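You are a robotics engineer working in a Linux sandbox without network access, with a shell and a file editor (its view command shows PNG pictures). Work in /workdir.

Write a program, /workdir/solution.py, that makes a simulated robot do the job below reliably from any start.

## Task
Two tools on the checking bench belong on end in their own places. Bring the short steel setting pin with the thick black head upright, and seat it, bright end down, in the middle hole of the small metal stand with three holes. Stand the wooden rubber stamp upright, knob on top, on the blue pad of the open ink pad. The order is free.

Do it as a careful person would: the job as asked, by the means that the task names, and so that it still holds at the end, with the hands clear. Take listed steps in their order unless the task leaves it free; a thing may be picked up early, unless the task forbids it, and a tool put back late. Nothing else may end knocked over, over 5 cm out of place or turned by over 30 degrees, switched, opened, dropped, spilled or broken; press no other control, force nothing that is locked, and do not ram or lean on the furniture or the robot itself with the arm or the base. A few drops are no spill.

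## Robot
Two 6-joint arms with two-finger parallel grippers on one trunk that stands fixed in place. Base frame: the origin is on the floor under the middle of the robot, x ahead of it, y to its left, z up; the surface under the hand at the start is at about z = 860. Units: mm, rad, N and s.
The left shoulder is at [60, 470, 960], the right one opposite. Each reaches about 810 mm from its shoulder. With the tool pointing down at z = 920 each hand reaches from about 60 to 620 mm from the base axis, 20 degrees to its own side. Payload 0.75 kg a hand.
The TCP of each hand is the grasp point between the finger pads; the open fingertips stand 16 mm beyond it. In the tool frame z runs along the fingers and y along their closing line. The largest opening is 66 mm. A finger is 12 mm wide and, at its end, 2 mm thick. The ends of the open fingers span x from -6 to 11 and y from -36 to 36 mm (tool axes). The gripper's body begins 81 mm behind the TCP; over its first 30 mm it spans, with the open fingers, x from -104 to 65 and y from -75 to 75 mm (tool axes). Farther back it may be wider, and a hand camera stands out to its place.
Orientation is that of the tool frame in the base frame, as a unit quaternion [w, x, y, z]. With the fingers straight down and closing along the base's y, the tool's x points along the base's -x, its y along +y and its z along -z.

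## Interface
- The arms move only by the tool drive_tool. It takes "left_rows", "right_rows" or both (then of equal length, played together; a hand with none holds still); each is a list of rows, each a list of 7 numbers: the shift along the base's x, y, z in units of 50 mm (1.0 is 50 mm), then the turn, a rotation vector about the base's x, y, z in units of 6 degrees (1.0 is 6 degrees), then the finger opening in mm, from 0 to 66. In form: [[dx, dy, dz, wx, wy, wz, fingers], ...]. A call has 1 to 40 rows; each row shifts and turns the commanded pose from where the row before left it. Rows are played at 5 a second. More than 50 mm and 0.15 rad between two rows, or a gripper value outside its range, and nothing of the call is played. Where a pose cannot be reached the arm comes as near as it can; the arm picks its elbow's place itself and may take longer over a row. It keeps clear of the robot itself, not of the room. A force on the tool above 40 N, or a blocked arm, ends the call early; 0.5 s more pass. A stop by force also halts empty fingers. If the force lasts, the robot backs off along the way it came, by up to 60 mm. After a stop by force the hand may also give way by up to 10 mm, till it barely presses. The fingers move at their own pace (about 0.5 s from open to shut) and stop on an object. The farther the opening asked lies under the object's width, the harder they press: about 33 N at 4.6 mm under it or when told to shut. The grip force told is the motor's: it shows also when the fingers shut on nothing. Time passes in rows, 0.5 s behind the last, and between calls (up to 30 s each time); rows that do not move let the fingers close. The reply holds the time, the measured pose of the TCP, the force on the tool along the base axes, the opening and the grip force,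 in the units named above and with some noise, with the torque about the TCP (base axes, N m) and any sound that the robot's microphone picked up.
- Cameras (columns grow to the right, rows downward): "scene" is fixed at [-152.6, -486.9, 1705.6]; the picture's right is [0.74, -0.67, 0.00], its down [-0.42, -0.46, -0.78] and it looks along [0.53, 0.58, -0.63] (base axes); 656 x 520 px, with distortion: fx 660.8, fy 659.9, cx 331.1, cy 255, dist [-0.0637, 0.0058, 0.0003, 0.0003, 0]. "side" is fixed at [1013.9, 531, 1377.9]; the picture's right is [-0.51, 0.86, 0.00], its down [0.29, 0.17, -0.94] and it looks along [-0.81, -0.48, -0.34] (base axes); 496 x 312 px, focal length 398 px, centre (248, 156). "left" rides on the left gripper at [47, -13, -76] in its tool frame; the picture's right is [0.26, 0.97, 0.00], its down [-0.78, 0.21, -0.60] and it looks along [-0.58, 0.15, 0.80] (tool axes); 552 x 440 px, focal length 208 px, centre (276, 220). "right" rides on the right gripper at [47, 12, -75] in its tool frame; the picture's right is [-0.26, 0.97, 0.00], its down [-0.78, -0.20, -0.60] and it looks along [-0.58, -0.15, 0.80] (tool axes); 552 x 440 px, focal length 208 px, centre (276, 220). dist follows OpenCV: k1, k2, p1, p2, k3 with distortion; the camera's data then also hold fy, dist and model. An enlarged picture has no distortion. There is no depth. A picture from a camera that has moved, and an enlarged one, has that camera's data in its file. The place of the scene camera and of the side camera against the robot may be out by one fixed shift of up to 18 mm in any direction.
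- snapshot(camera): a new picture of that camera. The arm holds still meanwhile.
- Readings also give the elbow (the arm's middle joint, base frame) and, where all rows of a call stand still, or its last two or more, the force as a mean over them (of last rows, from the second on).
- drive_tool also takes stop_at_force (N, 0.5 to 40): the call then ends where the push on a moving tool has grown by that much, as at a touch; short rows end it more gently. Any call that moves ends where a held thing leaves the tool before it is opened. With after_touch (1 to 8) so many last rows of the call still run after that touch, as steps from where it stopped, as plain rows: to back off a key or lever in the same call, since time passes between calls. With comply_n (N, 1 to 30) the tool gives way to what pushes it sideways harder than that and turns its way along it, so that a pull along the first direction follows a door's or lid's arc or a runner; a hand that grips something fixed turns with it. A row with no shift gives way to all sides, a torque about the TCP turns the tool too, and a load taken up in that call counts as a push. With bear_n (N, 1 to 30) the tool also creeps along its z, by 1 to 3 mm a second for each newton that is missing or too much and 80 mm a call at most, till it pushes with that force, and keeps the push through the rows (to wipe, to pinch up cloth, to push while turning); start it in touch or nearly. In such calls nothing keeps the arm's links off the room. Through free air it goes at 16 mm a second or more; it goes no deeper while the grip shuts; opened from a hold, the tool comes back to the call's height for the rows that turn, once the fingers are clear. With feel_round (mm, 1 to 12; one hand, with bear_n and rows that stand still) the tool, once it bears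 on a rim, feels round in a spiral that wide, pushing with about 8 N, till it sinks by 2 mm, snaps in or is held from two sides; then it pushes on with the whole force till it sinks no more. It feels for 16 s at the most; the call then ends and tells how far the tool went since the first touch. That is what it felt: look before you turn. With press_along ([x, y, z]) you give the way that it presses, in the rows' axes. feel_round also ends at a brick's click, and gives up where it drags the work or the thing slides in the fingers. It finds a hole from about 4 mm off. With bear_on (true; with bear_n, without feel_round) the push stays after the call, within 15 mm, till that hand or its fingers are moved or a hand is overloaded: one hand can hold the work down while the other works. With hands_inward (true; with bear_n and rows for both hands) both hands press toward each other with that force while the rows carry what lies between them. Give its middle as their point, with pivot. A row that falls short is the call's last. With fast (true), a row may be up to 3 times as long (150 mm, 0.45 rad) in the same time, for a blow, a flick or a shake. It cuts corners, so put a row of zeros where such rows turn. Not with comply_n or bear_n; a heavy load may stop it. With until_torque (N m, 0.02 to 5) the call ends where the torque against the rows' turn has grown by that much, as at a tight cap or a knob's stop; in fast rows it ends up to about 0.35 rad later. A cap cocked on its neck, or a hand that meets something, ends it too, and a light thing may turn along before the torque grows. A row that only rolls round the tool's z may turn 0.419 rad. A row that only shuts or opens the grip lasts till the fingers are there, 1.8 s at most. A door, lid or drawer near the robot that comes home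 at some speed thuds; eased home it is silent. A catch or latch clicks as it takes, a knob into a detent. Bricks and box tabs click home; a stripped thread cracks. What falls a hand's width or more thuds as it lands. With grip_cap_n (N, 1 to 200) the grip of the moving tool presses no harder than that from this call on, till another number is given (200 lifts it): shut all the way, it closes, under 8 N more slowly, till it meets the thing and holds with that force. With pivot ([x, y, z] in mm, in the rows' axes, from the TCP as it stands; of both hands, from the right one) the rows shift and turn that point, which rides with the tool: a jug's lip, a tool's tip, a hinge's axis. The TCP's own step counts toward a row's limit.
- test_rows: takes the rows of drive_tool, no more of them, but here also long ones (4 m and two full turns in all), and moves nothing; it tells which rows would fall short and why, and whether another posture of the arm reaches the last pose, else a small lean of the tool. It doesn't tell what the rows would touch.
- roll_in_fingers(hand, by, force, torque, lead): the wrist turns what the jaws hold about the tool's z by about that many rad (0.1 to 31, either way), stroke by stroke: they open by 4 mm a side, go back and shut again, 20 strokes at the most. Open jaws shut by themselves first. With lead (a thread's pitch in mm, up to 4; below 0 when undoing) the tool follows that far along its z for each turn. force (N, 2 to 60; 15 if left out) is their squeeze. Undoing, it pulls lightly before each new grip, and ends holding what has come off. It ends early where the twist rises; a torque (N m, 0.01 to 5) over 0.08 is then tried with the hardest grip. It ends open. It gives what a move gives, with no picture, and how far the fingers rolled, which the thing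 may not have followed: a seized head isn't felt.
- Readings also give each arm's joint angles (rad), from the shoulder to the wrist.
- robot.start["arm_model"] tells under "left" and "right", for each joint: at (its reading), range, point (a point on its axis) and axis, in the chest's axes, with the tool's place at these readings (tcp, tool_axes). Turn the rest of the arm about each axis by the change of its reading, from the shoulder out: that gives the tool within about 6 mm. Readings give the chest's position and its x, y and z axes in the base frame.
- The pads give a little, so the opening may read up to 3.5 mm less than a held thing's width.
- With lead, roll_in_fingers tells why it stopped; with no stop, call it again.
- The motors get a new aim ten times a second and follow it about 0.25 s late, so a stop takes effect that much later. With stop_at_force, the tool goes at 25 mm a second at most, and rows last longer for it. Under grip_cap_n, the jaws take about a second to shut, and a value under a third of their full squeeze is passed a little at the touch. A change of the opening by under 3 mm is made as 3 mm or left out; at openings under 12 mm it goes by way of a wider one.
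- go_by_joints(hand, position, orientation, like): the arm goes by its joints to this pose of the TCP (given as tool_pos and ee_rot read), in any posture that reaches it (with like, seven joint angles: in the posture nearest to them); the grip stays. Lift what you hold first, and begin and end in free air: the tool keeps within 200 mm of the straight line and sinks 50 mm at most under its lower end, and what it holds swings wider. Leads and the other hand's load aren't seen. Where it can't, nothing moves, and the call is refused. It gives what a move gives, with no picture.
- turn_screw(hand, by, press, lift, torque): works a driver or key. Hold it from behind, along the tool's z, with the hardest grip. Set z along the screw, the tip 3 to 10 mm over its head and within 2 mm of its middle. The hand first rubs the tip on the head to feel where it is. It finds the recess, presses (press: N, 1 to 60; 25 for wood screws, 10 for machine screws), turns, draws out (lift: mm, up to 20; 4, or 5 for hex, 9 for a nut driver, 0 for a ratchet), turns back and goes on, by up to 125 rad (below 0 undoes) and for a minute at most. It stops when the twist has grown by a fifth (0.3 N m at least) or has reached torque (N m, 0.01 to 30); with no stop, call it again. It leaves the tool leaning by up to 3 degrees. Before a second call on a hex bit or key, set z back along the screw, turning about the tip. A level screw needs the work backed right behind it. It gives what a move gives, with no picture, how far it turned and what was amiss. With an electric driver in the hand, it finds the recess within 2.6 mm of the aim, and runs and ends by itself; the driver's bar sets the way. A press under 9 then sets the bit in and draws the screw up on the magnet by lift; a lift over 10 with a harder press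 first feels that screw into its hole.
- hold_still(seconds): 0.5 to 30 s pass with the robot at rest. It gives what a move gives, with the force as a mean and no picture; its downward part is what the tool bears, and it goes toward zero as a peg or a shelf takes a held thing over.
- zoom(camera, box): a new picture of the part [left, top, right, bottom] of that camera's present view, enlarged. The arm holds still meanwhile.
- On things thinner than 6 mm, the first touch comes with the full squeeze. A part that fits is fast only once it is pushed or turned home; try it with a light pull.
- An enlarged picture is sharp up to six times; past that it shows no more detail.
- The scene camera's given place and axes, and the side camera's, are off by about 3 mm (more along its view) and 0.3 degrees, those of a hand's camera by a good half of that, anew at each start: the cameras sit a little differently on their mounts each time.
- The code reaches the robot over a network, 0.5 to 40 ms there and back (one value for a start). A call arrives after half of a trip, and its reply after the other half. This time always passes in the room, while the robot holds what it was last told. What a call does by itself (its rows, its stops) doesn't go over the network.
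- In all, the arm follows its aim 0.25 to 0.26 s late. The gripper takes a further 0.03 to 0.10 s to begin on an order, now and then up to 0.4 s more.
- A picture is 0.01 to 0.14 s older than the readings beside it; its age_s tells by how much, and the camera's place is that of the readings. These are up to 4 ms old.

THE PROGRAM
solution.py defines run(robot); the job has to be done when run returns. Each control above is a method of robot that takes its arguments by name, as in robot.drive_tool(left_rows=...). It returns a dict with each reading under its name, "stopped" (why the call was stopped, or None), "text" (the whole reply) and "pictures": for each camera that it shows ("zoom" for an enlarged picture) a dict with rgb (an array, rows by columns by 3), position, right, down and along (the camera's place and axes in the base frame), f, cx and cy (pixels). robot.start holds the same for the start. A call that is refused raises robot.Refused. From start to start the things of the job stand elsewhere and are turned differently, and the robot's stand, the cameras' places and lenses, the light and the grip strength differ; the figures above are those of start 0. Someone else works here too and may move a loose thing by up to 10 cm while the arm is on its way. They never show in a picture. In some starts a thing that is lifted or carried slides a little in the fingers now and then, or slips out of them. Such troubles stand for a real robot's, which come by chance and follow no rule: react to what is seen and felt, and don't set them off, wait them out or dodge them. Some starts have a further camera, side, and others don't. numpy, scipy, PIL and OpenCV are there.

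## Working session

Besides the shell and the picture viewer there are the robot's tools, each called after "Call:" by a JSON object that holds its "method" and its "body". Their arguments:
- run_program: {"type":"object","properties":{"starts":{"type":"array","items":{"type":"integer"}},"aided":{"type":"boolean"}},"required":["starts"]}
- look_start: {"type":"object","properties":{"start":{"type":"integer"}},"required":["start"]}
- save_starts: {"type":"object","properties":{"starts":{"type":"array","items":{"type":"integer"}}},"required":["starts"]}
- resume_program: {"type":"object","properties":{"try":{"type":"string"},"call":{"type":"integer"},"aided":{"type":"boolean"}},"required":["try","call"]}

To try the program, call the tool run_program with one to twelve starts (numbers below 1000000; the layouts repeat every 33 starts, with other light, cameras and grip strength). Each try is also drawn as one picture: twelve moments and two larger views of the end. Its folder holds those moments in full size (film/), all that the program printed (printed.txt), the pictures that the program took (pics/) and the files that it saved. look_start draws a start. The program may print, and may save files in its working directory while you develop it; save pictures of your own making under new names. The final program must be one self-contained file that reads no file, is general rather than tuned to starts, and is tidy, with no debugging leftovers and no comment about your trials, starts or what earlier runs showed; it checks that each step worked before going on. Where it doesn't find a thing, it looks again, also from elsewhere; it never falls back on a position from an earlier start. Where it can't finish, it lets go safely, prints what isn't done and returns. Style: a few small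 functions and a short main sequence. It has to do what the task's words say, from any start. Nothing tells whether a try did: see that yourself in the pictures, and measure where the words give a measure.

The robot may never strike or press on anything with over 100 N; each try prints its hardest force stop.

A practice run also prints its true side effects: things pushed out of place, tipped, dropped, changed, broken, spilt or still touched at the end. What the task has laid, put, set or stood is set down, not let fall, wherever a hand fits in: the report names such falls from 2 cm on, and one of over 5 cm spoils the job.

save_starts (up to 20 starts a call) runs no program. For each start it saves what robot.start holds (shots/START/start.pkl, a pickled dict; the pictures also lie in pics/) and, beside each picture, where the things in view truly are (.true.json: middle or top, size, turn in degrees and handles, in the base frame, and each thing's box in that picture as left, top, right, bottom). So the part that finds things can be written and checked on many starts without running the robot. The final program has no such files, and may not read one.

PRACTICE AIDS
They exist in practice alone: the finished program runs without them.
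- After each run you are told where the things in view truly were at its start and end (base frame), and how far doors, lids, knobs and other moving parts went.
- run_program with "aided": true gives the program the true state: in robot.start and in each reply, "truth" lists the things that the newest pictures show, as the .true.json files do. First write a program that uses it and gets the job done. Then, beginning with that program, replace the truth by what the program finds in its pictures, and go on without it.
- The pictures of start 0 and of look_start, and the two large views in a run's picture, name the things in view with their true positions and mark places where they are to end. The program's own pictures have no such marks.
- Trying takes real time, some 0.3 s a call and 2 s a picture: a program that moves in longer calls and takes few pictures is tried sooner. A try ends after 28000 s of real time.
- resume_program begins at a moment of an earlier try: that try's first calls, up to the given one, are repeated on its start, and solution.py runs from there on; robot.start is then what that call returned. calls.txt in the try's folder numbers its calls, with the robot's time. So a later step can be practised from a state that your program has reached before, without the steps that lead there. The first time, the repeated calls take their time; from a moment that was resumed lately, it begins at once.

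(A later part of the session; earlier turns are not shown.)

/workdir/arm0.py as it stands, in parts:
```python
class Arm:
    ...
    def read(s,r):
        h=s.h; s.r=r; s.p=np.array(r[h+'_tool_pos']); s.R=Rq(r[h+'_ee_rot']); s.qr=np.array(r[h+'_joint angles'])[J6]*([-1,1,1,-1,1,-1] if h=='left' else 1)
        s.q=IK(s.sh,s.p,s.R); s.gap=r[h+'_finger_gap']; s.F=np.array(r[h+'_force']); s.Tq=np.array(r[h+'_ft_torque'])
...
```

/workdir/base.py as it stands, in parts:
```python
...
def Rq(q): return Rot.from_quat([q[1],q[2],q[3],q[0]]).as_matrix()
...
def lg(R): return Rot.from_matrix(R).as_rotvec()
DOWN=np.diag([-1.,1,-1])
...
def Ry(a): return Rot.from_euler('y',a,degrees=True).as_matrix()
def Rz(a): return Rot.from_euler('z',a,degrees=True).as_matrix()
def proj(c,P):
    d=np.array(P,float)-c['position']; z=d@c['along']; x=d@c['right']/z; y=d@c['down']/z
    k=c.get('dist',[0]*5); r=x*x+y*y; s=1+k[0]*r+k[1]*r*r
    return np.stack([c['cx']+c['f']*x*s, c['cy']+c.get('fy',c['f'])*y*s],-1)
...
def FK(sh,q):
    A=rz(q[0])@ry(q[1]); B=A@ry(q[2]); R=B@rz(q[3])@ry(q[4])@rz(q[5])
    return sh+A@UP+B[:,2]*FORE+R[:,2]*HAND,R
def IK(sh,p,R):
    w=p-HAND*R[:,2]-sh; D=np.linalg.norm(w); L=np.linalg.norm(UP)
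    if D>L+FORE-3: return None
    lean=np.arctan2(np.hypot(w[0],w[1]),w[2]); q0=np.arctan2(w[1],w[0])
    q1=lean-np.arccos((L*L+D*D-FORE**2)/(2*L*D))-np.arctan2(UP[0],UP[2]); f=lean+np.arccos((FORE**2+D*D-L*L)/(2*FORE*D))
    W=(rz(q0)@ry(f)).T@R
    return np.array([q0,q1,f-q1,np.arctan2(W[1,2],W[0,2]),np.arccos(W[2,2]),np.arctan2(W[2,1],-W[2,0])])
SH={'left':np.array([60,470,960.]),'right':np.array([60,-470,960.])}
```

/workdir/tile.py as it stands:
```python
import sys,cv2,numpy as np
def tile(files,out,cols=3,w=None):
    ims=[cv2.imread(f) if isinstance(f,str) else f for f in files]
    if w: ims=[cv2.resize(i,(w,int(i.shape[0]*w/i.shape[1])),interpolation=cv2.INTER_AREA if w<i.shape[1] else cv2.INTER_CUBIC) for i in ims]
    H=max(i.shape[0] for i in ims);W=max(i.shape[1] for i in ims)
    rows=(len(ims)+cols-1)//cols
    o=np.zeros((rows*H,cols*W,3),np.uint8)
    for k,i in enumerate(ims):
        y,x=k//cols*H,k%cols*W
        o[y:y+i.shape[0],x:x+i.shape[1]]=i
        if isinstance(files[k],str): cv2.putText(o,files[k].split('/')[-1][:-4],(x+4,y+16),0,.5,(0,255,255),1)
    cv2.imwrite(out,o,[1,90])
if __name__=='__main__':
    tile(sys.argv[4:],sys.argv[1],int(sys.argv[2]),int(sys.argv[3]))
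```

Call:
{"method": "run_program", "body": {"starts": [0,2], "aided": true}}

```text
start 0: the program ran to its end; ended at 130 s after 110 calls; force stops 0; side effects: none; picture: runs/008_start0/film.png
truly, at the start (base frame, mm): setting pin middle [484.0, -69.0, 871.0], turned -89.0 degrees; middle pin stand hole top [430.0, -220.0, 872.0], turned -90.0 degrees; rubber stamp middle [492.0, 70.0, 897.0], turned -90.0 degrees; ink pad top [382.0, 286.0, 874.0], turned 51.0 degrees; ink pad middle [354.0, 309.0, 868.0], turned 51.0 degrees; left battery catch middle [650.0, -558.0, 1077.0], turned to 0.0 degrees (shut 0.0, open 50.0); battery pack middle [650.0, -590.0, 1096.0], turned -90.0 degrees; right battery catch middle [650.0, -622.0, 1077.0], turned to 0.0 degrees (shut 0.0, open 50.0); pin stand middle [430.0, -220.0, 879.0], turned -90.0 degrees; scanner switch middle [614.0, -582.0, 905.0], slid to 0.0 (shut 0.0, open 16.0); scanner tool head middle [649.0, -592.0, 965.0], turned -90.0 degrees; left bench drawer middle [398.0, 397.0, 741.0], slid to 0.0 (shut 0.0, open 360.0)
truly, at the end (base frame, mm): setting pin middle [484.0, -69.0, 871.0], turned -89.0 degrees; middle pin stand hole top [430.0, -220.0, 872.0], turned -90.0 degrees; rubber stamp middle [492.0, 70.0, 897.0], turned -90.0 degrees; ink pad top [382.0, 286.0, 874.0], turned 51.0 degrees; ink pad middle [354.0, 309.0, 868.0], turned 51.0 degrees; left battery catch middle [650.0, -558.0, 1077.0], turned to 0.0 degrees (shut 0.0, open 50.0); battery pack middle [650.0, -590.0, 1096.0], turned -90.0 degrees; right battery catch middle [650.0, -622.0, 1077.0], turned to 0.0 degrees (shut 0.0, open 50.0); pin stand middle [430.0, -220.0, 879.0], turned -90.0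 degrees; scanner switch middle [614.0, -582.0, 905.0], slid to 0.0 (shut 0.0, open 16.0); left bench drawer middle [398.0, 397.0, 741.0], slid to 0.0 (shut 0.0, open 360.0); scanner tool head middle [649.0, -592.0, 965.0], turned -90.0 degrees
truly, parts that move: left battery catch turns from 0 (shut) to 50 (open) degrees: 0 at the start, 0 to 0 on the way, 0 at the end; right battery catch turns from 0 (shut) to 50 (open) degrees: 0 at the start, 0 to 0 on the way, 0 at the end; scanner switch slides from 0 (shut) to 16 (open) mm: 0 at the start, 0 to 0 on the way, 0 at the end; left bench drawer slides from 0 (shut) to 360 (open) mm: 0 at the start, 0 to 0 on the way, 0 at the end; middle bench drawer slides from 0 (shut) to 360 (open) mm: 0 at the start, 0 to 0 on the way, 0 at the end; right bench drawer slides from 0 (shut) to 360 (open) mm: 0 at the start, 0 to 0 on the way, 0 at the end

start 2: the program ran to its end; ended at 129 s after 110 calls; force stops 0; side effects: none; picture: runs/008_start2/film.png
truly, at the start (base frame, mm): setting pin middle [484.0, -69.0, 871.0], turned -89.0 degrees; middle pin stand hole top [430.0, -220.0, 872.0], turned -90.0 degrees; rubber stamp middle [492.0, 70.0, 897.0], turned -90.0 degrees; ink pad top [434.0, 301.0, 874.0], turned -18.0 degrees; ink pad middle [445.0, 335.0, 868.0], turned -18.0 degrees; left battery catch middle [650.0, -558.0, 1077.0], turned to 0.0 degrees (shut 0.0, open 50.0); battery pack middle [650.0, -590.0, 1096.0], turned -90.0 degrees; right battery catch middle [650.0, -622.0, 1077.0], turned to 0.0 degrees (shut 0.0, open 50.0); pin stand middle [430.0, -220.0, 879.0], turned -90.0 degrees; scanner tool head middle [649.0, -592.0, 965.0], turned -90.0 degrees; left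 bench drawer middle [398.0, 397.0, 741.0], slid to 0.0 (shut 0.0, open 360.0)
truly, at the end (base frame, mm): setting pin middle [484.0, -69.0, 871.0], turned -89.0 degrees; middle pin stand hole top [430.0, -220.0, 872.0], turned -90.0 degrees; rubber stamp middle [492.0, 70.0, 897.0], turned -90.0 degrees; ink pad top [434.0, 301.0, 874.0], turned -18.0 degrees; ink pad middle [445.0, 335.0, 868.0], turned -18.0 degrees; left battery catch middle [650.0, -558.0, 1077.0], turned to 0.0 degrees (shut 0.0, open 50.0); battery pack middle [650.0, -590.0, 1096.0], turned -90.0 degrees; right battery catch middle [650.0, -622.0, 1077.0], turned to 0.0 degrees (shut 0.0, open 50.0); pin stand middle [430.0, -220.0, 879.0], turned -90.0 degrees; scanner switch middle [614.0, -582.0, 905.0], slid to 0.0 (shut 0.0, open 16.0); left bench drawer middle [398.0, 397.0, 741.0], slid to 0.0 (shut 0.0, open 360.0); scanner tool head middle [649.0, -592.0, 965.0], turned -90.0 degrees
truly, parts that move: left battery catch turns from 0 (shut) to 50 (open) degrees: 0 at the start, 0 to 0 on the way, 0 at the end; right battery catch turns from 0 (shut) to 50 (open) degrees: 0 at the start, 0 to 0 on the way, 0 at the end; left bench drawer slides from 0 (shut) to 360 (open) mm: 0 at the start, 0 to 0 on the way, 0 at the end; right bench drawer slides from 0 (shut) to 360 (open) mm: 0 at the start, 0 to 0 on the way, 0 at the end; scanner switch slides from 0 (shut) to 16 (open) mm: 0 at the start, 0 to 0 on the way, 0 at the end
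```

```bash
cd /workdir; python3 -c "import matplotlib; print(matplotlib.__version__)"; python3 - <<'E'
exec(open('base.py').read())
import glob
im=np.full((4*230,6*260,3),255,np.uint8)
for D,col in zip(sorted(glob.glob('runs/008_*')),[(255,0,0),(0,0,255)]):
    L=pickle.load(open(D+'/log.pkl','rb'))
    for k in range(4):
        S=L[k*25:(k+1)*25]; qc=np.array([s[2] for s in S]); q=np.array([s[3] for s in S]); qr=np.array([s[4] for s in S]); q0=qc[9]
        print(D,k,'q0',q0,'\n  lag up',((qr-qc)[-4:].mean(0)*1000).round(1),'down',((qr-qc)[11:15].mean(0)*1000).round(1),'sd',((qr-qc)[-4:].std(0)*1000).round(1), 'ik-read',((q-qr).mean(0)*1000).round(1),((q-qr).std(0)*1000).round(1))
        for j in range(6):
            o=np.array([j*260+130,k*230+115]); pts=o+np.c_[(qc[:,j]-q0[j])*2800,-(qr[:,j]-q0[j])*2800]
            cv2.line(im,tuple(o+[-100,100]),tuple(o+[100,-100]),(200,200,200)); cv2.polylines(im,[pts.astype(np.int32)],False,col,1,cv2.LINE_AA)
cv2.imwrite('v/a.png',im)
E
```

```text
runs/008_start0 0 q0 [ 0.9  -0.02  2.08 -1.3   0.78  1.76] 
  lag up [  5.5  -5.3   5.9 -17.    6.4  14.8] down [ 9.5 28.9 17.7 -7.5 14.7 14.3] sd [1.6 1.6 1.1 1.2 2.3 3. ] ik-read [ 0.2 -0.1  0.1 -0.7  0.4  1.4] [0.8 0.9 0.7 1.7 1.3 1.7]
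runs/008_start0 1 q0 [ 0.94  0.5   1.15 -0.45  1.2  -2.1 ] 
  lag up [ -4.8   4.3  -6.8  16.9  12.5 -14.6] down [ -1.8  50.  -11.5  23.1  23.5 -12.6] sd [1.1 3.6 3.2 2.3 1.3 3.2] ik-read [ 0.1  0.1 -0.6  0.9  0.8  0.2] [0.7 1.1 1.6 1.  1.5 0.8]
runs/008_start0 2 q0 [-0.75  0.53  1.07  0.01  1.11 -0.75] 
  lag up [ -6.5  -4.8   6.5   9.6  -7.6 -12.5] down [-1.5 41.9 17.3 14.8  0.7 -7.3] sd [0.5 1.9 2.2 1.1 1.5 2.2] ik-read [-0.2 -0.3  0.1  0.6 -0.7 -1. ] [0.8 0.8 1.4 1.3 1.4 1.1]
runs/008_start0 3 q0 [-0.88 -0.06  1.93  0.74  1.24 -1.65] 
  lag up [-11.8  -3.6  -0.7   7.1   7.4 -13.7] down [-4.8 28.9 13.1 11.6 13.9 -3.2] sd [1.2 1.5 1.9 1.1 1.5 1.6] ik-read [-0.3 -0.1  0.   1.   0.5 -1.3] [0.8 0.8 1.  1.  1.  1.1]
runs/008_start2 0 q0 [ 0.9  -0.02  2.08 -1.3   0.78  1.76] 
  lag up [ 1.  -7.1  4.9 -9.8  4.4  6.1] down [ 9.  33.4 12.7 -4.  11.9 10.1] sd [1.5 2.8 1.7 3.3 3.1 2.9] ik-read [ 0.2 -0.1 -0.2 -1.1  0.4  1.8] [0.8 0.8 1.1 1.4 0.9 1.4]
runs/008_start2 1 q0 [ 0.94  0.5   1.15 -0.45  1.2  -2.1 ] 
  lag up [ -7.6   4.8 -11.5  14.4  12.  -18.1] down [ -1.1  49.8  -7.3  22.9  21.3 -13.3] sd [0.4 1.6 2.3 2.1 1.1 2.1] ik-read [-0.2  0.3 -0.7  0.6  0.7  0.4] [0.5 1.1 1.6 0.8 1.7 1.1]
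runs/008_start2 2 q0 [-0.75  0.53  1.07  0.01  1.11 -0.75] 
  lag up [-5.5 -2.8 11.   3.1 -6.6 -8. ] down [-1.5 38.9 17.  12.1 -4.1 -4.3] sd [2.1 1.4 1.8 2.5 0.4 3.7] ik-read [-0.   0.  -0.2  0.8 -0.5 -1. ] [0.7 0.9 1.6 1.3 1.6 1.1]
runs/008_start2 3 q0 [-0.88 -0.06  1.93  0.74  1.24 -1.65] 
  lag up [-8.8 -6.6  4.3  3.6  0.9 -7.2] down [-5.  26.2 14.3  9.3 10.9 -2.5] sd [1.2 1.5 1.1 2.5 1.6 2.1] ik-read [-0.4  0.4 -0.3  0.9  0.6 -1.8] [0.6 0.9 1.  1.3 1.3 1.2]Traceback (most recent call last):
  File "<string>", line 1, in <module>
    import matplotlib; print(matplotlib.__version__)
    ^^^^^^^^^^^^^^^^^
ModuleNotFoundError: No module named 'matplotlib'
```

View /workdir/v/a.png

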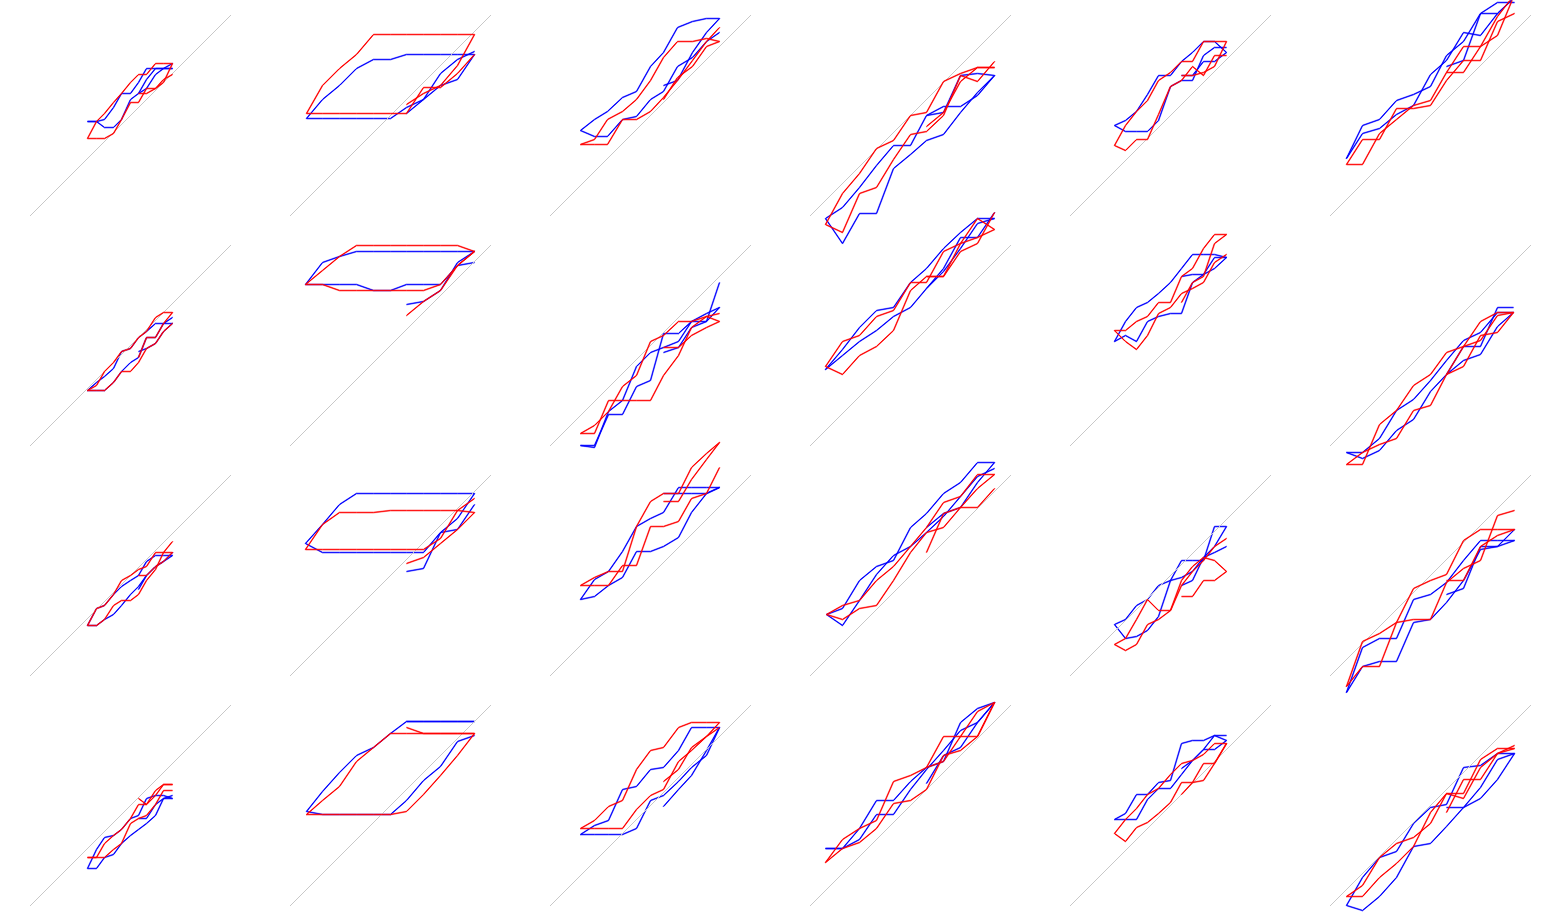

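```bash
cd /workdir; cat > arm0.py <<'E'
PLAY=np.array([1.5,16,3.5,2,3,2])/1000
class Arm:
    def __init__(s,robot,h):
        s.robot=robot; s.h=h; s.sh=SH[h]; s.g=66; s.read(robot.start); s.cp,s.cR=s.p,s.R; s.qc=s.q.copy(); s.slack=np.zeros(6)
    def read(s,r):
        h=s.h; s.r=r; s.p=np.array(r[h+'_tool_pos']); s.R=Rq(r[h+'_ee_rot'])
        s.q=IK(s.sh,s.p,s.R); s.gap=r[h+'_finger_gap']; s.F=np.array(r[h+'_force']); s.Tq=np.array(r[h+'_ft_torque'])
    def play(s,qs,**kw):
        rows=[]; lag=s.q-s.qc
        for q in qs:
            p,R=FK(s.sh,q); s.qc=q
            rows.append([float(x) for x in (*((p-s.cp)/50),*(np.degrees(lg(R@s.cR.T))/6),s.g)]); s.cp,s.cR=p,R
        for i in range(0,len(rows),40):
            r=s.robot.drive_tool(**{s.h+'_rows':rows[i:i+40]},**kw); s.read(r)
            if r['stopped']: raise RuntimeError(r['stopped'])
        if np.abs(s.q-s.qc).max()>.15: raise RuntimeError(f'off {s.q} {s.qc}')
        s.slack=np.clip(s.slack+s.q-s.qc-lag,-PLAY,PLAY)
        return r
    def to(s,p,R,**kw):
        d=IK(s.sh,np.array(p,float),R)-s.q
        take=(s.slack+np.sign(d)*PLAY)*np.clip(np.abs(d)/.002,0,1)
        n=int(max(1,np.ceil(np.abs(d).sum()/0.12),np.ceil(np.abs(d[:3]).sum()/.04)))
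        return s.play([s.qc+take+d*t for t in np.arange(0,n+1)/n],**kw)
    def settle(s,p,R,tol=1.,n=5):
        E=[]
        for i in range(n):
            s.to(p,R); e=np.linalg.norm(p-s.p); E.append(round(e,1))
            if e<tol: break
        print('settle',E,'rot',np.degrees(np.linalg.norm(lg(R@s.R.T))).round(1),'F',s.F)
    def grip(s,g,**kw):
        s.g=g; return s.play([s.qc]*3,**kw)
E
cat > exp.py <<'E'
def run(robot):
    log=[]
    try: main(robot,log)
    finally: pickle.dump(log,open('log.pkl','wb'))
def main(robot,log):
    st=robot.start
    T={t['name']:t for t in st['truth'] if 'centre' in t}
    A=Arm(robot,'right'); B=Arm(robot,'left')
    def truth(r,n): return [(t['centre'],t['tilt'],t['yaw']) for t in r['truth'] if t['name']==n and 'centre' in t]
    def look(a,P=None,w=None,tag=''):
        r=robot.snapshot(camera=a.h); c=r['pictures'][a.h]; log.append(dict(tag=tag,pic=c,read=a.r,truth=r['truth'],h=a.h))
        if P is not None:
            u,v=proj(c,P); h=w*440/552
            u=np.clip(u,w/2,552-w/2); v=np.clip(v,h/2,440-h/2)
            r=robot.zoom(camera=a.h,box=[int(u-w/2),int(v-h/2),int(u+w/2),int(v+h/2)]); log.append(dict(tag=tag+'z',pic=r['pictures']['zoom'],read=a.r,truth=r['truth'],h=a.h))
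        return r
    P=np.array(T['setting pin']['centre']); S=np.array(T['pin stand']['centre']); M=np.array(T['rubber stamp']['centre'])
    top=S+[0,0,19]
    for p,R in [(top+[-10,0,70],DOWN),(top+[0,0,70],Ry(-60)@DOWN),(top+[0,0,70],Rz(-30)@Ry(-45)@DOWN),(top+[0,0,70],Rz(90)@DOWN)]:
        A.settle(p,R); look(A,top,280,'stand')
    R=Ry(-30)@Rz(180)@DOWN; g=P+[-24,0,7]
    A.settle(top+[-10,0,90],R); look(A,top,280,'stand')
    p=g-80*R[:,2]; A.settle(p+[0,0,30],R,5); A.settle(p,R); look(A,P,200,'pin')
    A.g=50
    p=g-30*R[:,2]; A.settle(p,R); look(A,P,200,'pin')
    p=g-10*R[:,2]; A.settle(p,R); 
    A.settle(g,R); look(A,P,200,'pin')
    r=A.grip(0); print(A.gap,r['right_finger_force']); r=look(A,P,200,'held'); print(truth(r,'setting pin'),A.p)
    A.to(g+[-30,0,10],R); A.to(g+[-40,0,110],R); r=look(A,A.p+[20,0,0],200,'held'); print(truth(r,'setting pin'),A.p,A.gap)
    R=Ry(-60)@DOWN; p=top+[0,0,100]
    A.settle(p,R); r=look(A,top+[0,0,30],280,'held'); print(truth(r,'setting pin'),A.p,A.gap,A.q)
    p=top+[0,0,78]; A.settle(p,R); r=look(A,top+[0,0,10],200,'held'); print(truth(r,'setting pin'),A.p,A.gap,A.q)
    c=st['pictures']['scene']; u,v=proj(c,top+[0,0,20]); r=robot.zoom(camera='scene',box=[int(u-55),int(v-44),int(u+55),int(v+44)])
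    for p,R in [(M+[-30,20,90],Rz(-42)@Ry(-25)@Rz(42)@DOWN),(M+[0,40,70],Rz(-90)@Ry(-40)@DOWN),(M+[-50,20,60],Rz(-20)@Ry(-40)@DOWN),(M+[0,20,80],Rz(-42)@Ry(-25)@Rz(-100)@DOWN)]:
        B.settle(p,R); look(B,M,200,'stamp')
E
cat base.py arm0.py exp.py > solution.py
```

```text
(no output)
```

Call:
{"method": "run_program", "body": {"starts": [2], "aided": true}}

```text
start 2: the program ran to its end; ended at 146 s after 104 calls; force stops 0; side effects: pin is still touched; picture: runs/009_start2/film.png
truly, at the start (base frame, mm): setting pin middle [484.0, -69.0, 871.0], turned -89.0 degrees; middle pin stand hole top [430.0, -220.0, 872.0], turned -90.0 degrees; rubber stamp middle [492.0, 70.0, 897.0], turned -90.0 degrees; ink pad top [434.0, 301.0, 874.0], turned -18.0 degrees; ink pad middle [445.0, 335.0, 868.0], turned -18.0 degrees; left battery catch middle [650.0, -558.0, 1077.0], turned to 0.0 degrees (shut 0.0, open 50.0); battery pack middle [650.0, -590.0, 1096.0], turned -90.0 degrees; right battery catch middle [650.0, -622.0, 1077.0], turned to 0.0 degrees (shut 0.0, open 50.0); pin stand middle [430.0, -220.0, 879.0], turned -90.0 degrees; scanner tool head middle [649.0, -592.0, 965.0], turned -90.0 degrees; left bench drawer middle [398.0, 397.0, 741.0], slid to 0.0 (shut 0.0, open 360.0)
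truly, at the end (base frame, mm): setting pin middle [439.0, -214.0, 949.0], turned 85.0 degrees; middle pin stand hole top [430.0, -220.0, 872.0], turned -90.0 degrees; rubber stamp middle [492.0, 70.0, 897.0], turned -90.0 degrees; ink pad top [434.0, 301.0, 874.0], turned -18.0 degrees; pin stand middle [430.0, -220.0, 879.0], turned -90.0 degrees; spare flat rail middle [562.0, 100.0, 895.0], turned -90.0 degrees; spare box rail middle [685.0, 100.0, 924.0], turned -90.0 degrees; ink pad middle [445.0, 335.0, 868.0], turned -18.0 degrees; scanner switch middle [614.0, -582.0, 905.0], slid to 0.0 (shut 0.0, open 16.0); left battery catch middle [650.0, -558.0, 1077.0], turned to 0.0 degrees (shut 0.0, open 50.0); scanner tool head middle [649.0, -592.0, 965.0], turned -90.0 degrees
truly, parts that move: left battery catch turns from 0 (shut) to 50 (open) degrees: 0 at the start, 0 to 0 on the way, 0 at the end; right battery catch turns from 0 (shut) to 50 (open) degrees: 0 at the start, 0 to 0 on the way, 0 at the end; left bench drawer slides from 0 (shut) to 360 (open) mm: 0 at the start, 0 to 0 on the way, 0 at the end; scanner switch slides from 0 (shut) to 16 (open) mm: 0 at the start, 0 to 0 on the way, 0 at the end
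settle [np.float64(7.1), np.float64(6.1), np.float64(3.6), np.float64(1.6), np.float64(1.7)] rot 0.3 F [-0.3 -1.5  1.4]
settle [np.float64(4.0), np.float64(2.7), np.float64(1.9), np.float64(1.0), np.float64(0.3)] rot 0.3 F [ 6.2 10.4 -5.2]
settle [np.float64(2.4), np.float64(1.3), np.float64(2.6), np.float64(1.3), np.float64(1.2)] rot 0.2 F [ 8.  13.1 -3.5]
settle [np.float64(1.8), np.float64(1.9), np.float64(0.7)] rot 0.4 F [-14.  -10.7  -3.9]
settle [np.float64(4.6), np.float64(1.7), np.float64(1.4), np.float64(2.7), np.float64(2.2)] rot 0.2 F [-9.5 -9.7 -3.5]
settle [np.float64(2.6)] rot 0.2 F [ -8.1 -15.6  -3.8]
settle [np.float64(2.9), np.float64(4.3), np.float64(4.8), np.float64(2.8), np.float64(0.9)] rot 0.2 F [ 6.1  9.  -5.3]
settle [np.float64(7.5), np.float64(1.8), np.float64(2.1), np.float64(2.8), np.float64(4.1)] rot 0.2 F [ 8.4 12.3 -4.8]
settle [np.float64(3.7), np.float64(1.8), np.float64(2.7), np.float64(5.4), np.float64(3.4)] rot 0.7 F [ 3.8  5.1 -7.3]
settle [np.float64(6.9), np.float64(2.9), np.float64(2.3), np.float64(1.6), np.float64(1.6)] rot 0.5 F [ -9.8 -15.2   0.4]
21.1 29.8
[([484.0, -66.0, 871.0], 90, -91.0)] [460.7 -69.9 879.2]
[([445.0, -68.0, 978.0], 90, -92.0)] [420.6 -70.  985.7] 21.1
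settle [np.float64(9.2), np.float64(7.2), np.float64(2.3), np.float64(2.1), np.float64(0.9)] rot 0.4 F [  1.5   1.5 -10.5]
[([441.0, -215.0, 976.0], 2, 85.0)] [ 430.1 -220.5  997.2] 21.1 [ 0.9   0.02  2.12 -1.37  0.77  1.86]
settle [np.float64(4.8), np.float64(0.9)] rot 0.2 F [0.8 0.2 2.9]
[([440.0, -213.0, 954.0], 2, 85.0)] [ 429.7 -219.3  975.5] 21.1 [ 0.9   0.06  2.15 -1.46  0.75  1.98]
settle [np.float64(13.0), np.float64(3.4), np.float64(3.3), np.float64(3.3), np.float64(3.3)] rot 0.3 F [ 3.1 -1.7 -7.5]
settle [np.float64(6.1), np.float64(0.7)] rot 0.6 F [-17.8   8.5  -1.9]
settle [np.float64(3.1), np.float64(1.4), np.float64(2.6), np.float64(1.3), np.float64(2.0)] rot 0.2 F [-10.   11.8  -1.6]
settle [np.float64(0.9)] rot 1.3 F [-15.6  12.1  -5.2]
```

```bash
cd /workdir; D=$(ls -d runs/* | tail -1); echo $D; python3 tile.py v/a.jpg 5 400 $(ls $D/pics/*zoom.png)
```

```text
runs/009_start2
```

View /workdir/v/a.jpg

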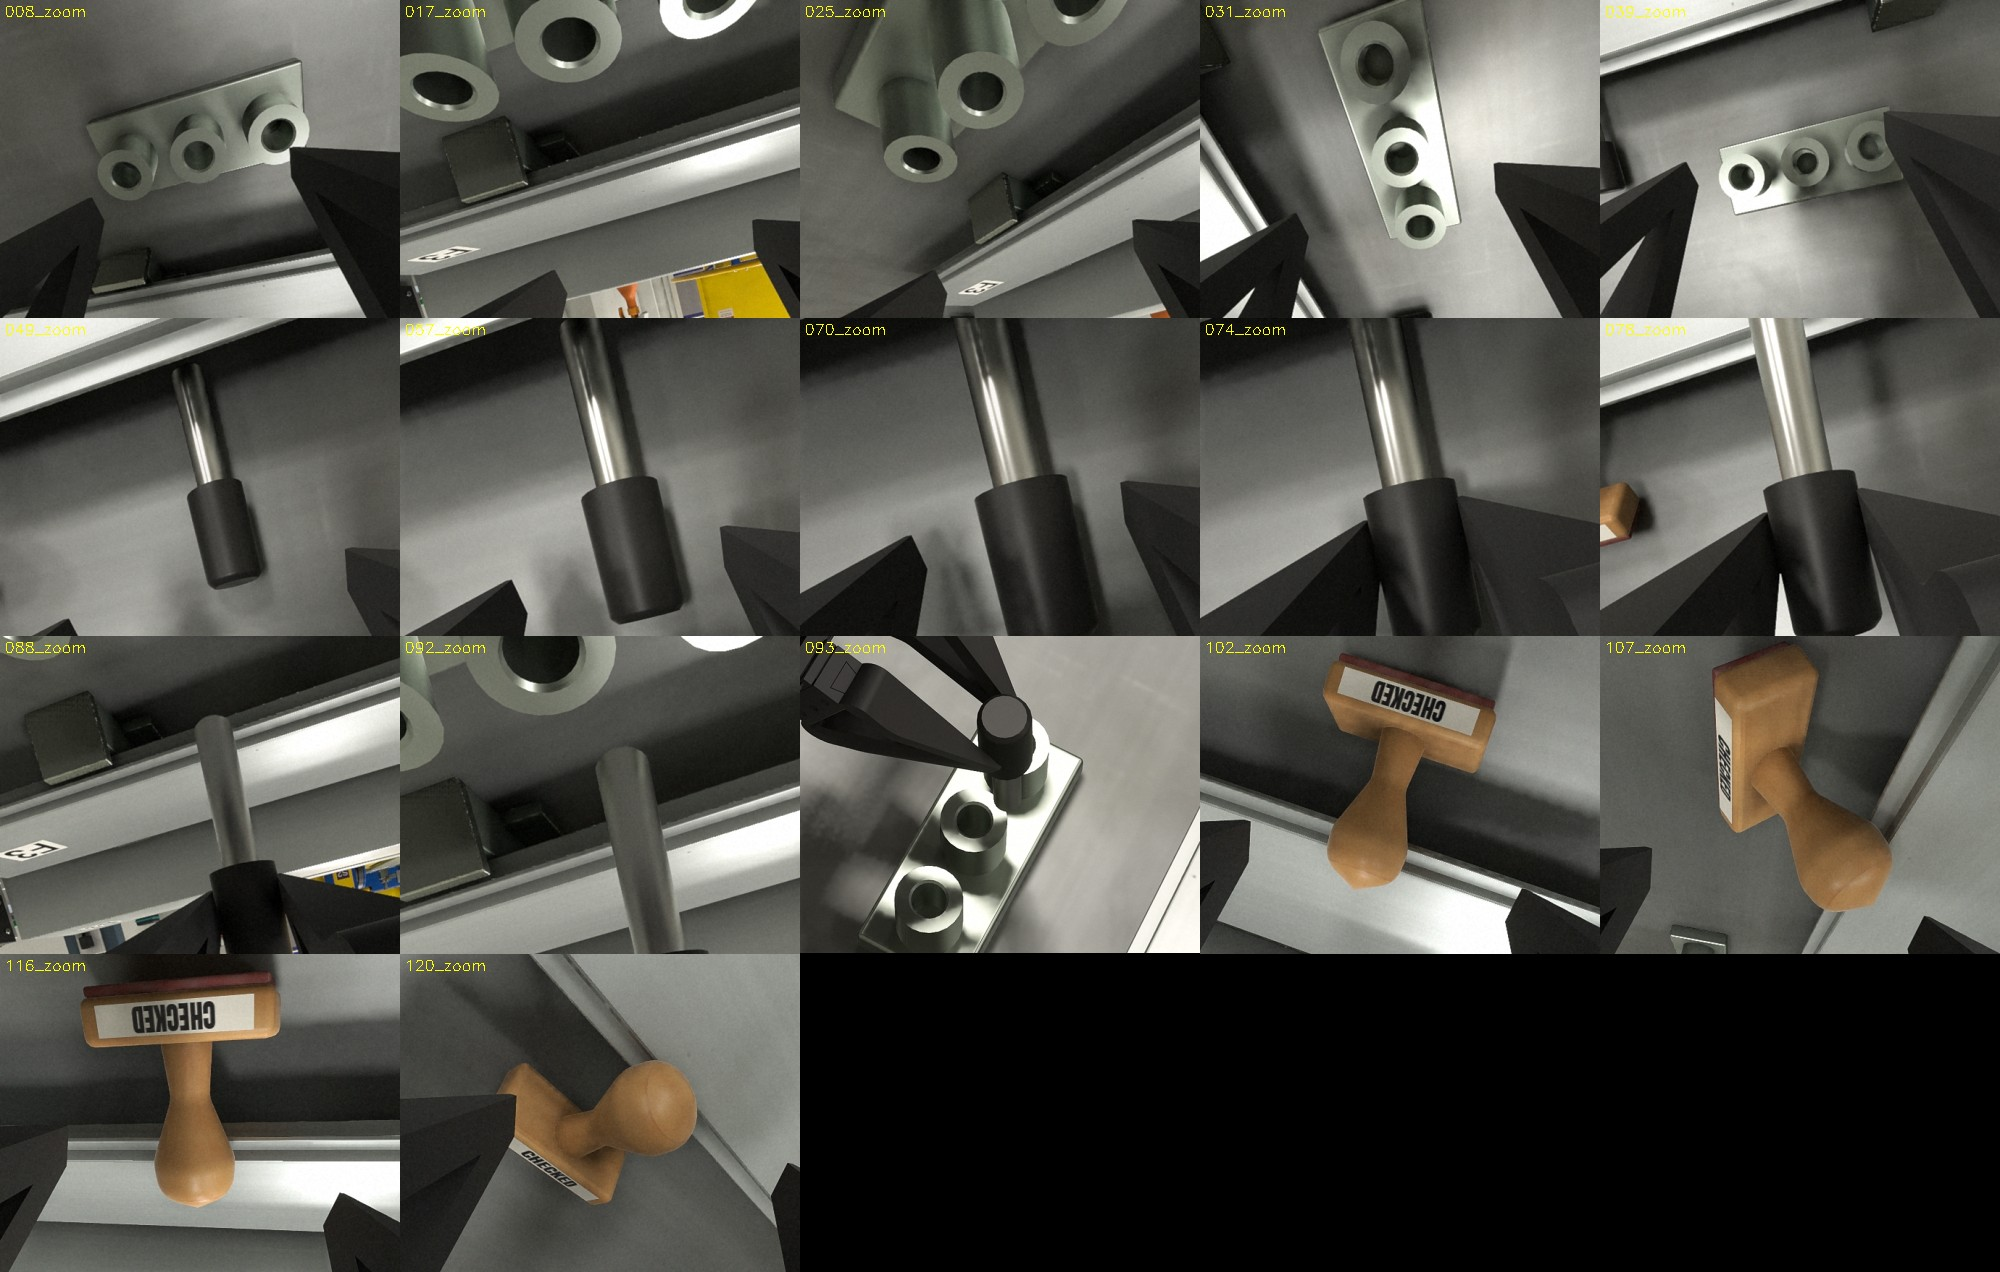

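```bash
cd /workdir; cat > exp.py <<'E'
def run(robot):
    log=[]
    try: main(robot,log)
    finally: pickle.dump(log,open('log.pkl','wb'))
def main(robot,log):
    st=robot.start
    A=Arm(robot,'right'); B=Arm(robot,'left')
    R=Ry(-60)@DOWN; p=np.array([430,-220,1000.])
    A.to(p,R)
    def rep(t): log.append((t,A.r['t'],A.p.copy(),A.q.copy(),A.qc.copy())); print(t,A.r['t'],A.p-p,((A.q-A.qc)*1000).round(0))
    for i in range(8): A.read(robot.hold_still(seconds=.5)); rep('hold')
    for i in range(8): A.play([A.qc]); rep('zero')
    for i in range(4): A.play([A.qc]*5); rep('zero5')
    for i in range(8):
        r=robot.snapshot(camera='right'); print(r['pictures']['right']['position'],r['pictures']['right']['age_s'],list(r))
        import time; time.sleep(.3)
    # fingers seen by the other hand
    A.to([330,-60,1080],Rz(90)@Ry(-60)@DOWN)
    for g in (66,22):
        A.grip(g)
        for p,R in [([330,110,1130],Rz(-90)@Ry(-25)@DOWN),([230,60,1130],Rz(-40)@Ry(-25)@DOWN)]:
            B.to(p,R); c=robot.snapshot(camera='left')['pictures']['left']; u,v=proj(c,A.p-30*A.R[:,2]); w=200; h=160
            u=np.clip(u,w/2,552-w/2); v=np.clip(v,h/2,440-h/2)
            z=robot.zoom(camera='left',box=[int(u-w/2),int(v-h/2),int(u+w/2),int(v+h/2)])['pictures']['zoom']; log.append(('fing',z,B.r))
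        c=st['pictures']['scene']; u,v=proj(c,A.p-50*A.R[:,2]); z=robot.zoom(camera='scene',box=[int(u-100),int(v-80),int(u+100),int(v+80)])['pictures']['zoom']; log.append(('fing',z,B.r))
    B.to([300,400,1100],DOWN); A.to([400,-400,1000],Rz(0)@Ry(10)@DOWN)
    for g in (66,40,22,0):
        A.grip(g); c=robot.snapshot(camera='right')['pictures']['right']; log.append(('own',c,A.r))
E
cat base.py arm0.py exp.py > solution.py
```

```text
(no output)
```

Call:
{"method": "run_program", "body": {"starts": [2], "aided": true}}

```text
start 2: the program ran to its end; ended at 98 s after 59 calls; force stops 0; side effects: none; picture: runs/010_start2/film.png
truly, at the start (base frame, mm): setting pin middle [484.0, -69.0, 871.0], turned -89.0 degrees; middle pin stand hole top [430.0, -220.0, 872.0], turned -90.0 degrees; rubber stamp middle [492.0, 70.0, 897.0], turned -90.0 degrees; ink pad top [434.0, 301.0, 874.0], turned -18.0 degrees; ink pad middle [445.0, 335.0, 868.0], turned -18.0 degrees; left battery catch middle [650.0, -558.0, 1077.0], turned to 0.0 degrees (shut 0.0, open 50.0); battery pack middle [650.0, -590.0, 1096.0], turned -90.0 degrees; right battery catch middle [650.0, -622.0, 1077.0], turned to 0.0 degrees (shut 0.0, open 50.0); pin stand middle [430.0, -220.0, 879.0], turned -90.0 degrees; scanner tool head middle [649.0, -592.0, 965.0], turned -90.0 degrees; left bench drawer middle [398.0, 397.0, 741.0], slid to 0.0 (shut 0.0, open 360.0)
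truly, at the end (base frame, mm): setting pin middle [484.0, -69.0, 871.0], turned -89.0 degrees; middle pin stand hole top [430.0, -220.0, 872.0], turned -90.0 degrees; rubber stamp middle [492.0, 70.0, 897.0], turned -90.0 degrees; ink pad top [434.0, 301.0, 874.0], turned -18.0 degrees; pin stand middle [430.0, -220.0, 879.0], turned -90.0 degrees; ink pad middle [445.0, 335.0, 868.0], turned -18.0 degrees; left battery catch middle [650.0, -558.0, 1077.0], turned to 0.0 degrees (shut 0.0, open 50.0); scanner tool head middle [649.0, -592.0, 965.0], turned -90.0 degrees; battery pack middle [650.0, -590.0, 1096.0], turned -90.0 degrees; right bench drawer middle [398.0, -638.0, 741.0], slid to 0.0 (shut 0.0, open 360.0); middle bench drawer middle [398.0, -120.0, 741.0], slid to 0.0 (shut 0.0, open 360.0)
truly, parts that move: left battery catch turns from 0 (shut) to 50 (open) degrees: 0 at the start, 0 to 0 on the way, 0 at the end; right battery catch turns from 0 (shut) to 50 (open) degrees: 0 at the start, 0 to 0 on the way, 0 at the end; left bench drawer slides from 0 (shut) to 360 (open) mm: 0 at the start, 0 to 0 on the way, 0 at the end; right bench drawer slides from 0 (shut) to 360 (open) mm: 0 at the start, 0 to 0 on the way, 0 at the end; scanner switch slides from 0 (shut) to 16 (open) mm: 0 at the start, 0 to 0 on the way, 0 at the end; middle bench drawer slides from 0 (shut) to 360 (open) mm: 0 at the start, 0 to 0 on the way, 0 at the end
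hold 12.7 [-1.8  1.3 -7.7] [ 6.  1. -0.  0. 11.  7.]
hold 13.7 [-1.8  1.1 -8. ] [ 6.  1.  1. -1. 11.  9.]
hold 14.8 [-1.9  1.2 -8.3] [ 7.  2.  1. -2. 11. 10.]
hold 15.8 [-2.2  1.2 -8.6] [ 7.  1.  2. -1.  9.  9.]
hold 16.8 [-2.2  1.1 -8.8] [ 6.  1.  4. -3.  8.  9.]
hold 17.8 [-2.3  1.1 -9. ] [ 7.  2.  2. -2. 11.  9.]
hold 18.8 [-2.3  1.1 -9.3] [ 6.  1.  4. -1.  7.  8.]
hold 19.9 [-2.4  1.1 -9.5] [ 7.  2.  3. -1.  9.  7.]
zero 20.6 [-2.4  1.1 -9.6] [ 7.  2.  3. -1.  9.  8.]
zero 21.3 [-2.4  1.1 -9.8] [ 7.  3.  4. -5. 10. 12.]
zero 22.0 [-2.3  0.9 -9.8] [ 6.  3.  4. -2.  9.  9.]
zero 22.7 [-2.3  0.9 -9.9] [ 7.  4.  3. -1. 11.  8.]
zero 23.4 [ -2.3   0.9 -10. ] [ 7.  4.  3. -2. 11.  8.]
zero 24.2 [ -2.3   0.9 -10.1] [ 6.  3.  5. -4.  7.  9.]
zero 24.9 [ -2.3   0.9 -10.2] [ 6.  3.  5. -4.  7.  9.]
zero 25.6 [ -2.4   0.9 -10.3] [ 6.  3.  6. -5.  7. 10.]
zero5 27.1 [ -2.6   1.2 -10.4] [ 8.  5.  4. -2. 11. 10.]
zero5 28.6 [ -2.6   1.2 -10.6] [ 8.  5.  5. -4. 10. 10.]
zero5 30.1 [ -2.6   1.2 -10.7] [ 8.  5.  5. -4. 10. 10.]
zero5 31.7 [ -2.7   1.2 -10.9] [ 8.  5.  4. -1.  9.  8.]
[ 338.9 -206.8  987.8] 0.101 ['stopped', 'text', 'taken', 'truth', 'pictures']
[ 338.9 -206.8  987.8] 0.097 ['stopped', 'text', 'taken', 'truth', 'pictures']
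[ 338.9 -206.8  987.8] 0.112 ['stopped', 'text', 'taken', 'truth', 'pictures']
[ 338.9 -206.8  987.8] 0.107 ['stopped', 'text', 'taken', 'truth', 'pictures']
[ 338.9 -206.8  987.7] 0.112 ['stopped', 'text', 'taken', 'truth', 'pictures']
[ 338.9 -206.8  987.7] 0.084 ['stopped', 'text', 'taken', 'truth', 'pictures']
[ 338.9 -206.8  987.7] 0.112 ['stopped', 'text', 'taken', 'truth', 'pictures']
[ 338.9 -206.8  987.7] 0.108 ['stopped', 'text', 'taken', 'truth', 'pictures']
```

```bash
cd /workdir; D=$(ls -d runs/* | tail -1); echo $D; head -37 $D/printed.txt; python3 tile.py v/a.jpg 4 500 $(ls $D/pics/*zoom.png) $(ls $D/pics/*right.png | tail -4)
```

```text
runs/010_start2
hold 12.7 [-1.8  1.3 -7.7] [ 6.  1. -0.  0. 11.  7.]
hold 13.7 [-1.8  1.1 -8. ] [ 6.  1.  1. -1. 11.  9.]
hold 14.8 [-1.9  1.2 -8.3] [ 7.  2.  1. -2. 11. 10.]
hold 15.8 [-2.2  1.2 -8.6] [ 7.  1.  2. -1.  9.  9.]
hold 16.8 [-2.2  1.1 -8.8] [ 6.  1.  4. -3.  8.  9.]
hold 17.8 [-2.3  1.1 -9. ] [ 7.  2.  2. -2. 11.  9.]
hold 18.8 [-2.3  1.1 -9.3] [ 6.  1.  4. -1.  7.  8.]
hold 19.9 [-2.4  1.1 -9.5] [ 7.  2.  3. -1.  9.  7.]
zero 20.6 [-2.4  1.1 -9.6] [ 7.  2.  3. -1.  9.  8.]
zero 21.3 [-2.4  1.1 -9.8] [ 7.  3.  4. -5. 10. 12.]
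zero 22.0 [-2.3  0.9 -9.8] [ 6.  3.  4. -2.  9.  9.]
zero 22.7 [-2.3  0.9 -9.9] [ 7.  4.  3. -1. 11.  8.]
zero 23.4 [ -2.3   0.9 -10. ] [ 7.  4.  3. -2. 11.  8.]
zero 24.2 [ -2.3   0.9 -10.1] [ 6.  3.  5. -4.  7.  9.]
zero 24.9 [ -2.3   0.9 -10.2] [ 6.  3.  5. -4.  7.  9.]
zero 25.6 [ -2.4   0.9 -10.3] [ 6.  3.  6. -5.  7. 10.]
zero5 27.1 [ -2.6   1.2 -10.4] [ 8.  5.  4. -2. 11. 10.]
zero5 28.6 [ -2.6   1.2 -10.6] [ 8.  5.  5. -4. 10. 10.]
zero5 30.1 [ -2.6   1.2 -10.7] [ 8.  5.  5. -4. 10. 10.]
zero5 31.7 [ -2.7   1.2 -10.9] [ 8.  5.  4. -1.  9.  8.]
[ 338.9 -206.8  987.8] 0.101 ['stopped', 'text', 'taken', 'truth', 'pictures']
[ 338.9 -206.8  987.8] 0.097 ['stopped', 'text', 'taken', 'truth', 'pictures']
[ 338.9 -206.8  987.8] 0.112 ['stopped', 'text', 'taken', 'truth', 'pictures']
[ 338.9 -206.8  987.8] 0.107 ['stopped', 'text', 'taken', 'truth', 'pictures']
[ 338.9 -206.8  987.7] 0.112 ['stopped', 'text', 'taken', 'truth', 'pictures']
[ 338.9 -206.8  987.7] 0.084 ['stopped', 'text', 'taken', 'truth', 'pictures']
[ 338.9 -206.8  987.7] 0.112 ['stopped', 'text', 'taken', 'truth', 'pictures']
[ 338.9 -206.8  987.7] 0.108 ['stopped', 'text', 'taken', 'truth', 'pictures']
```

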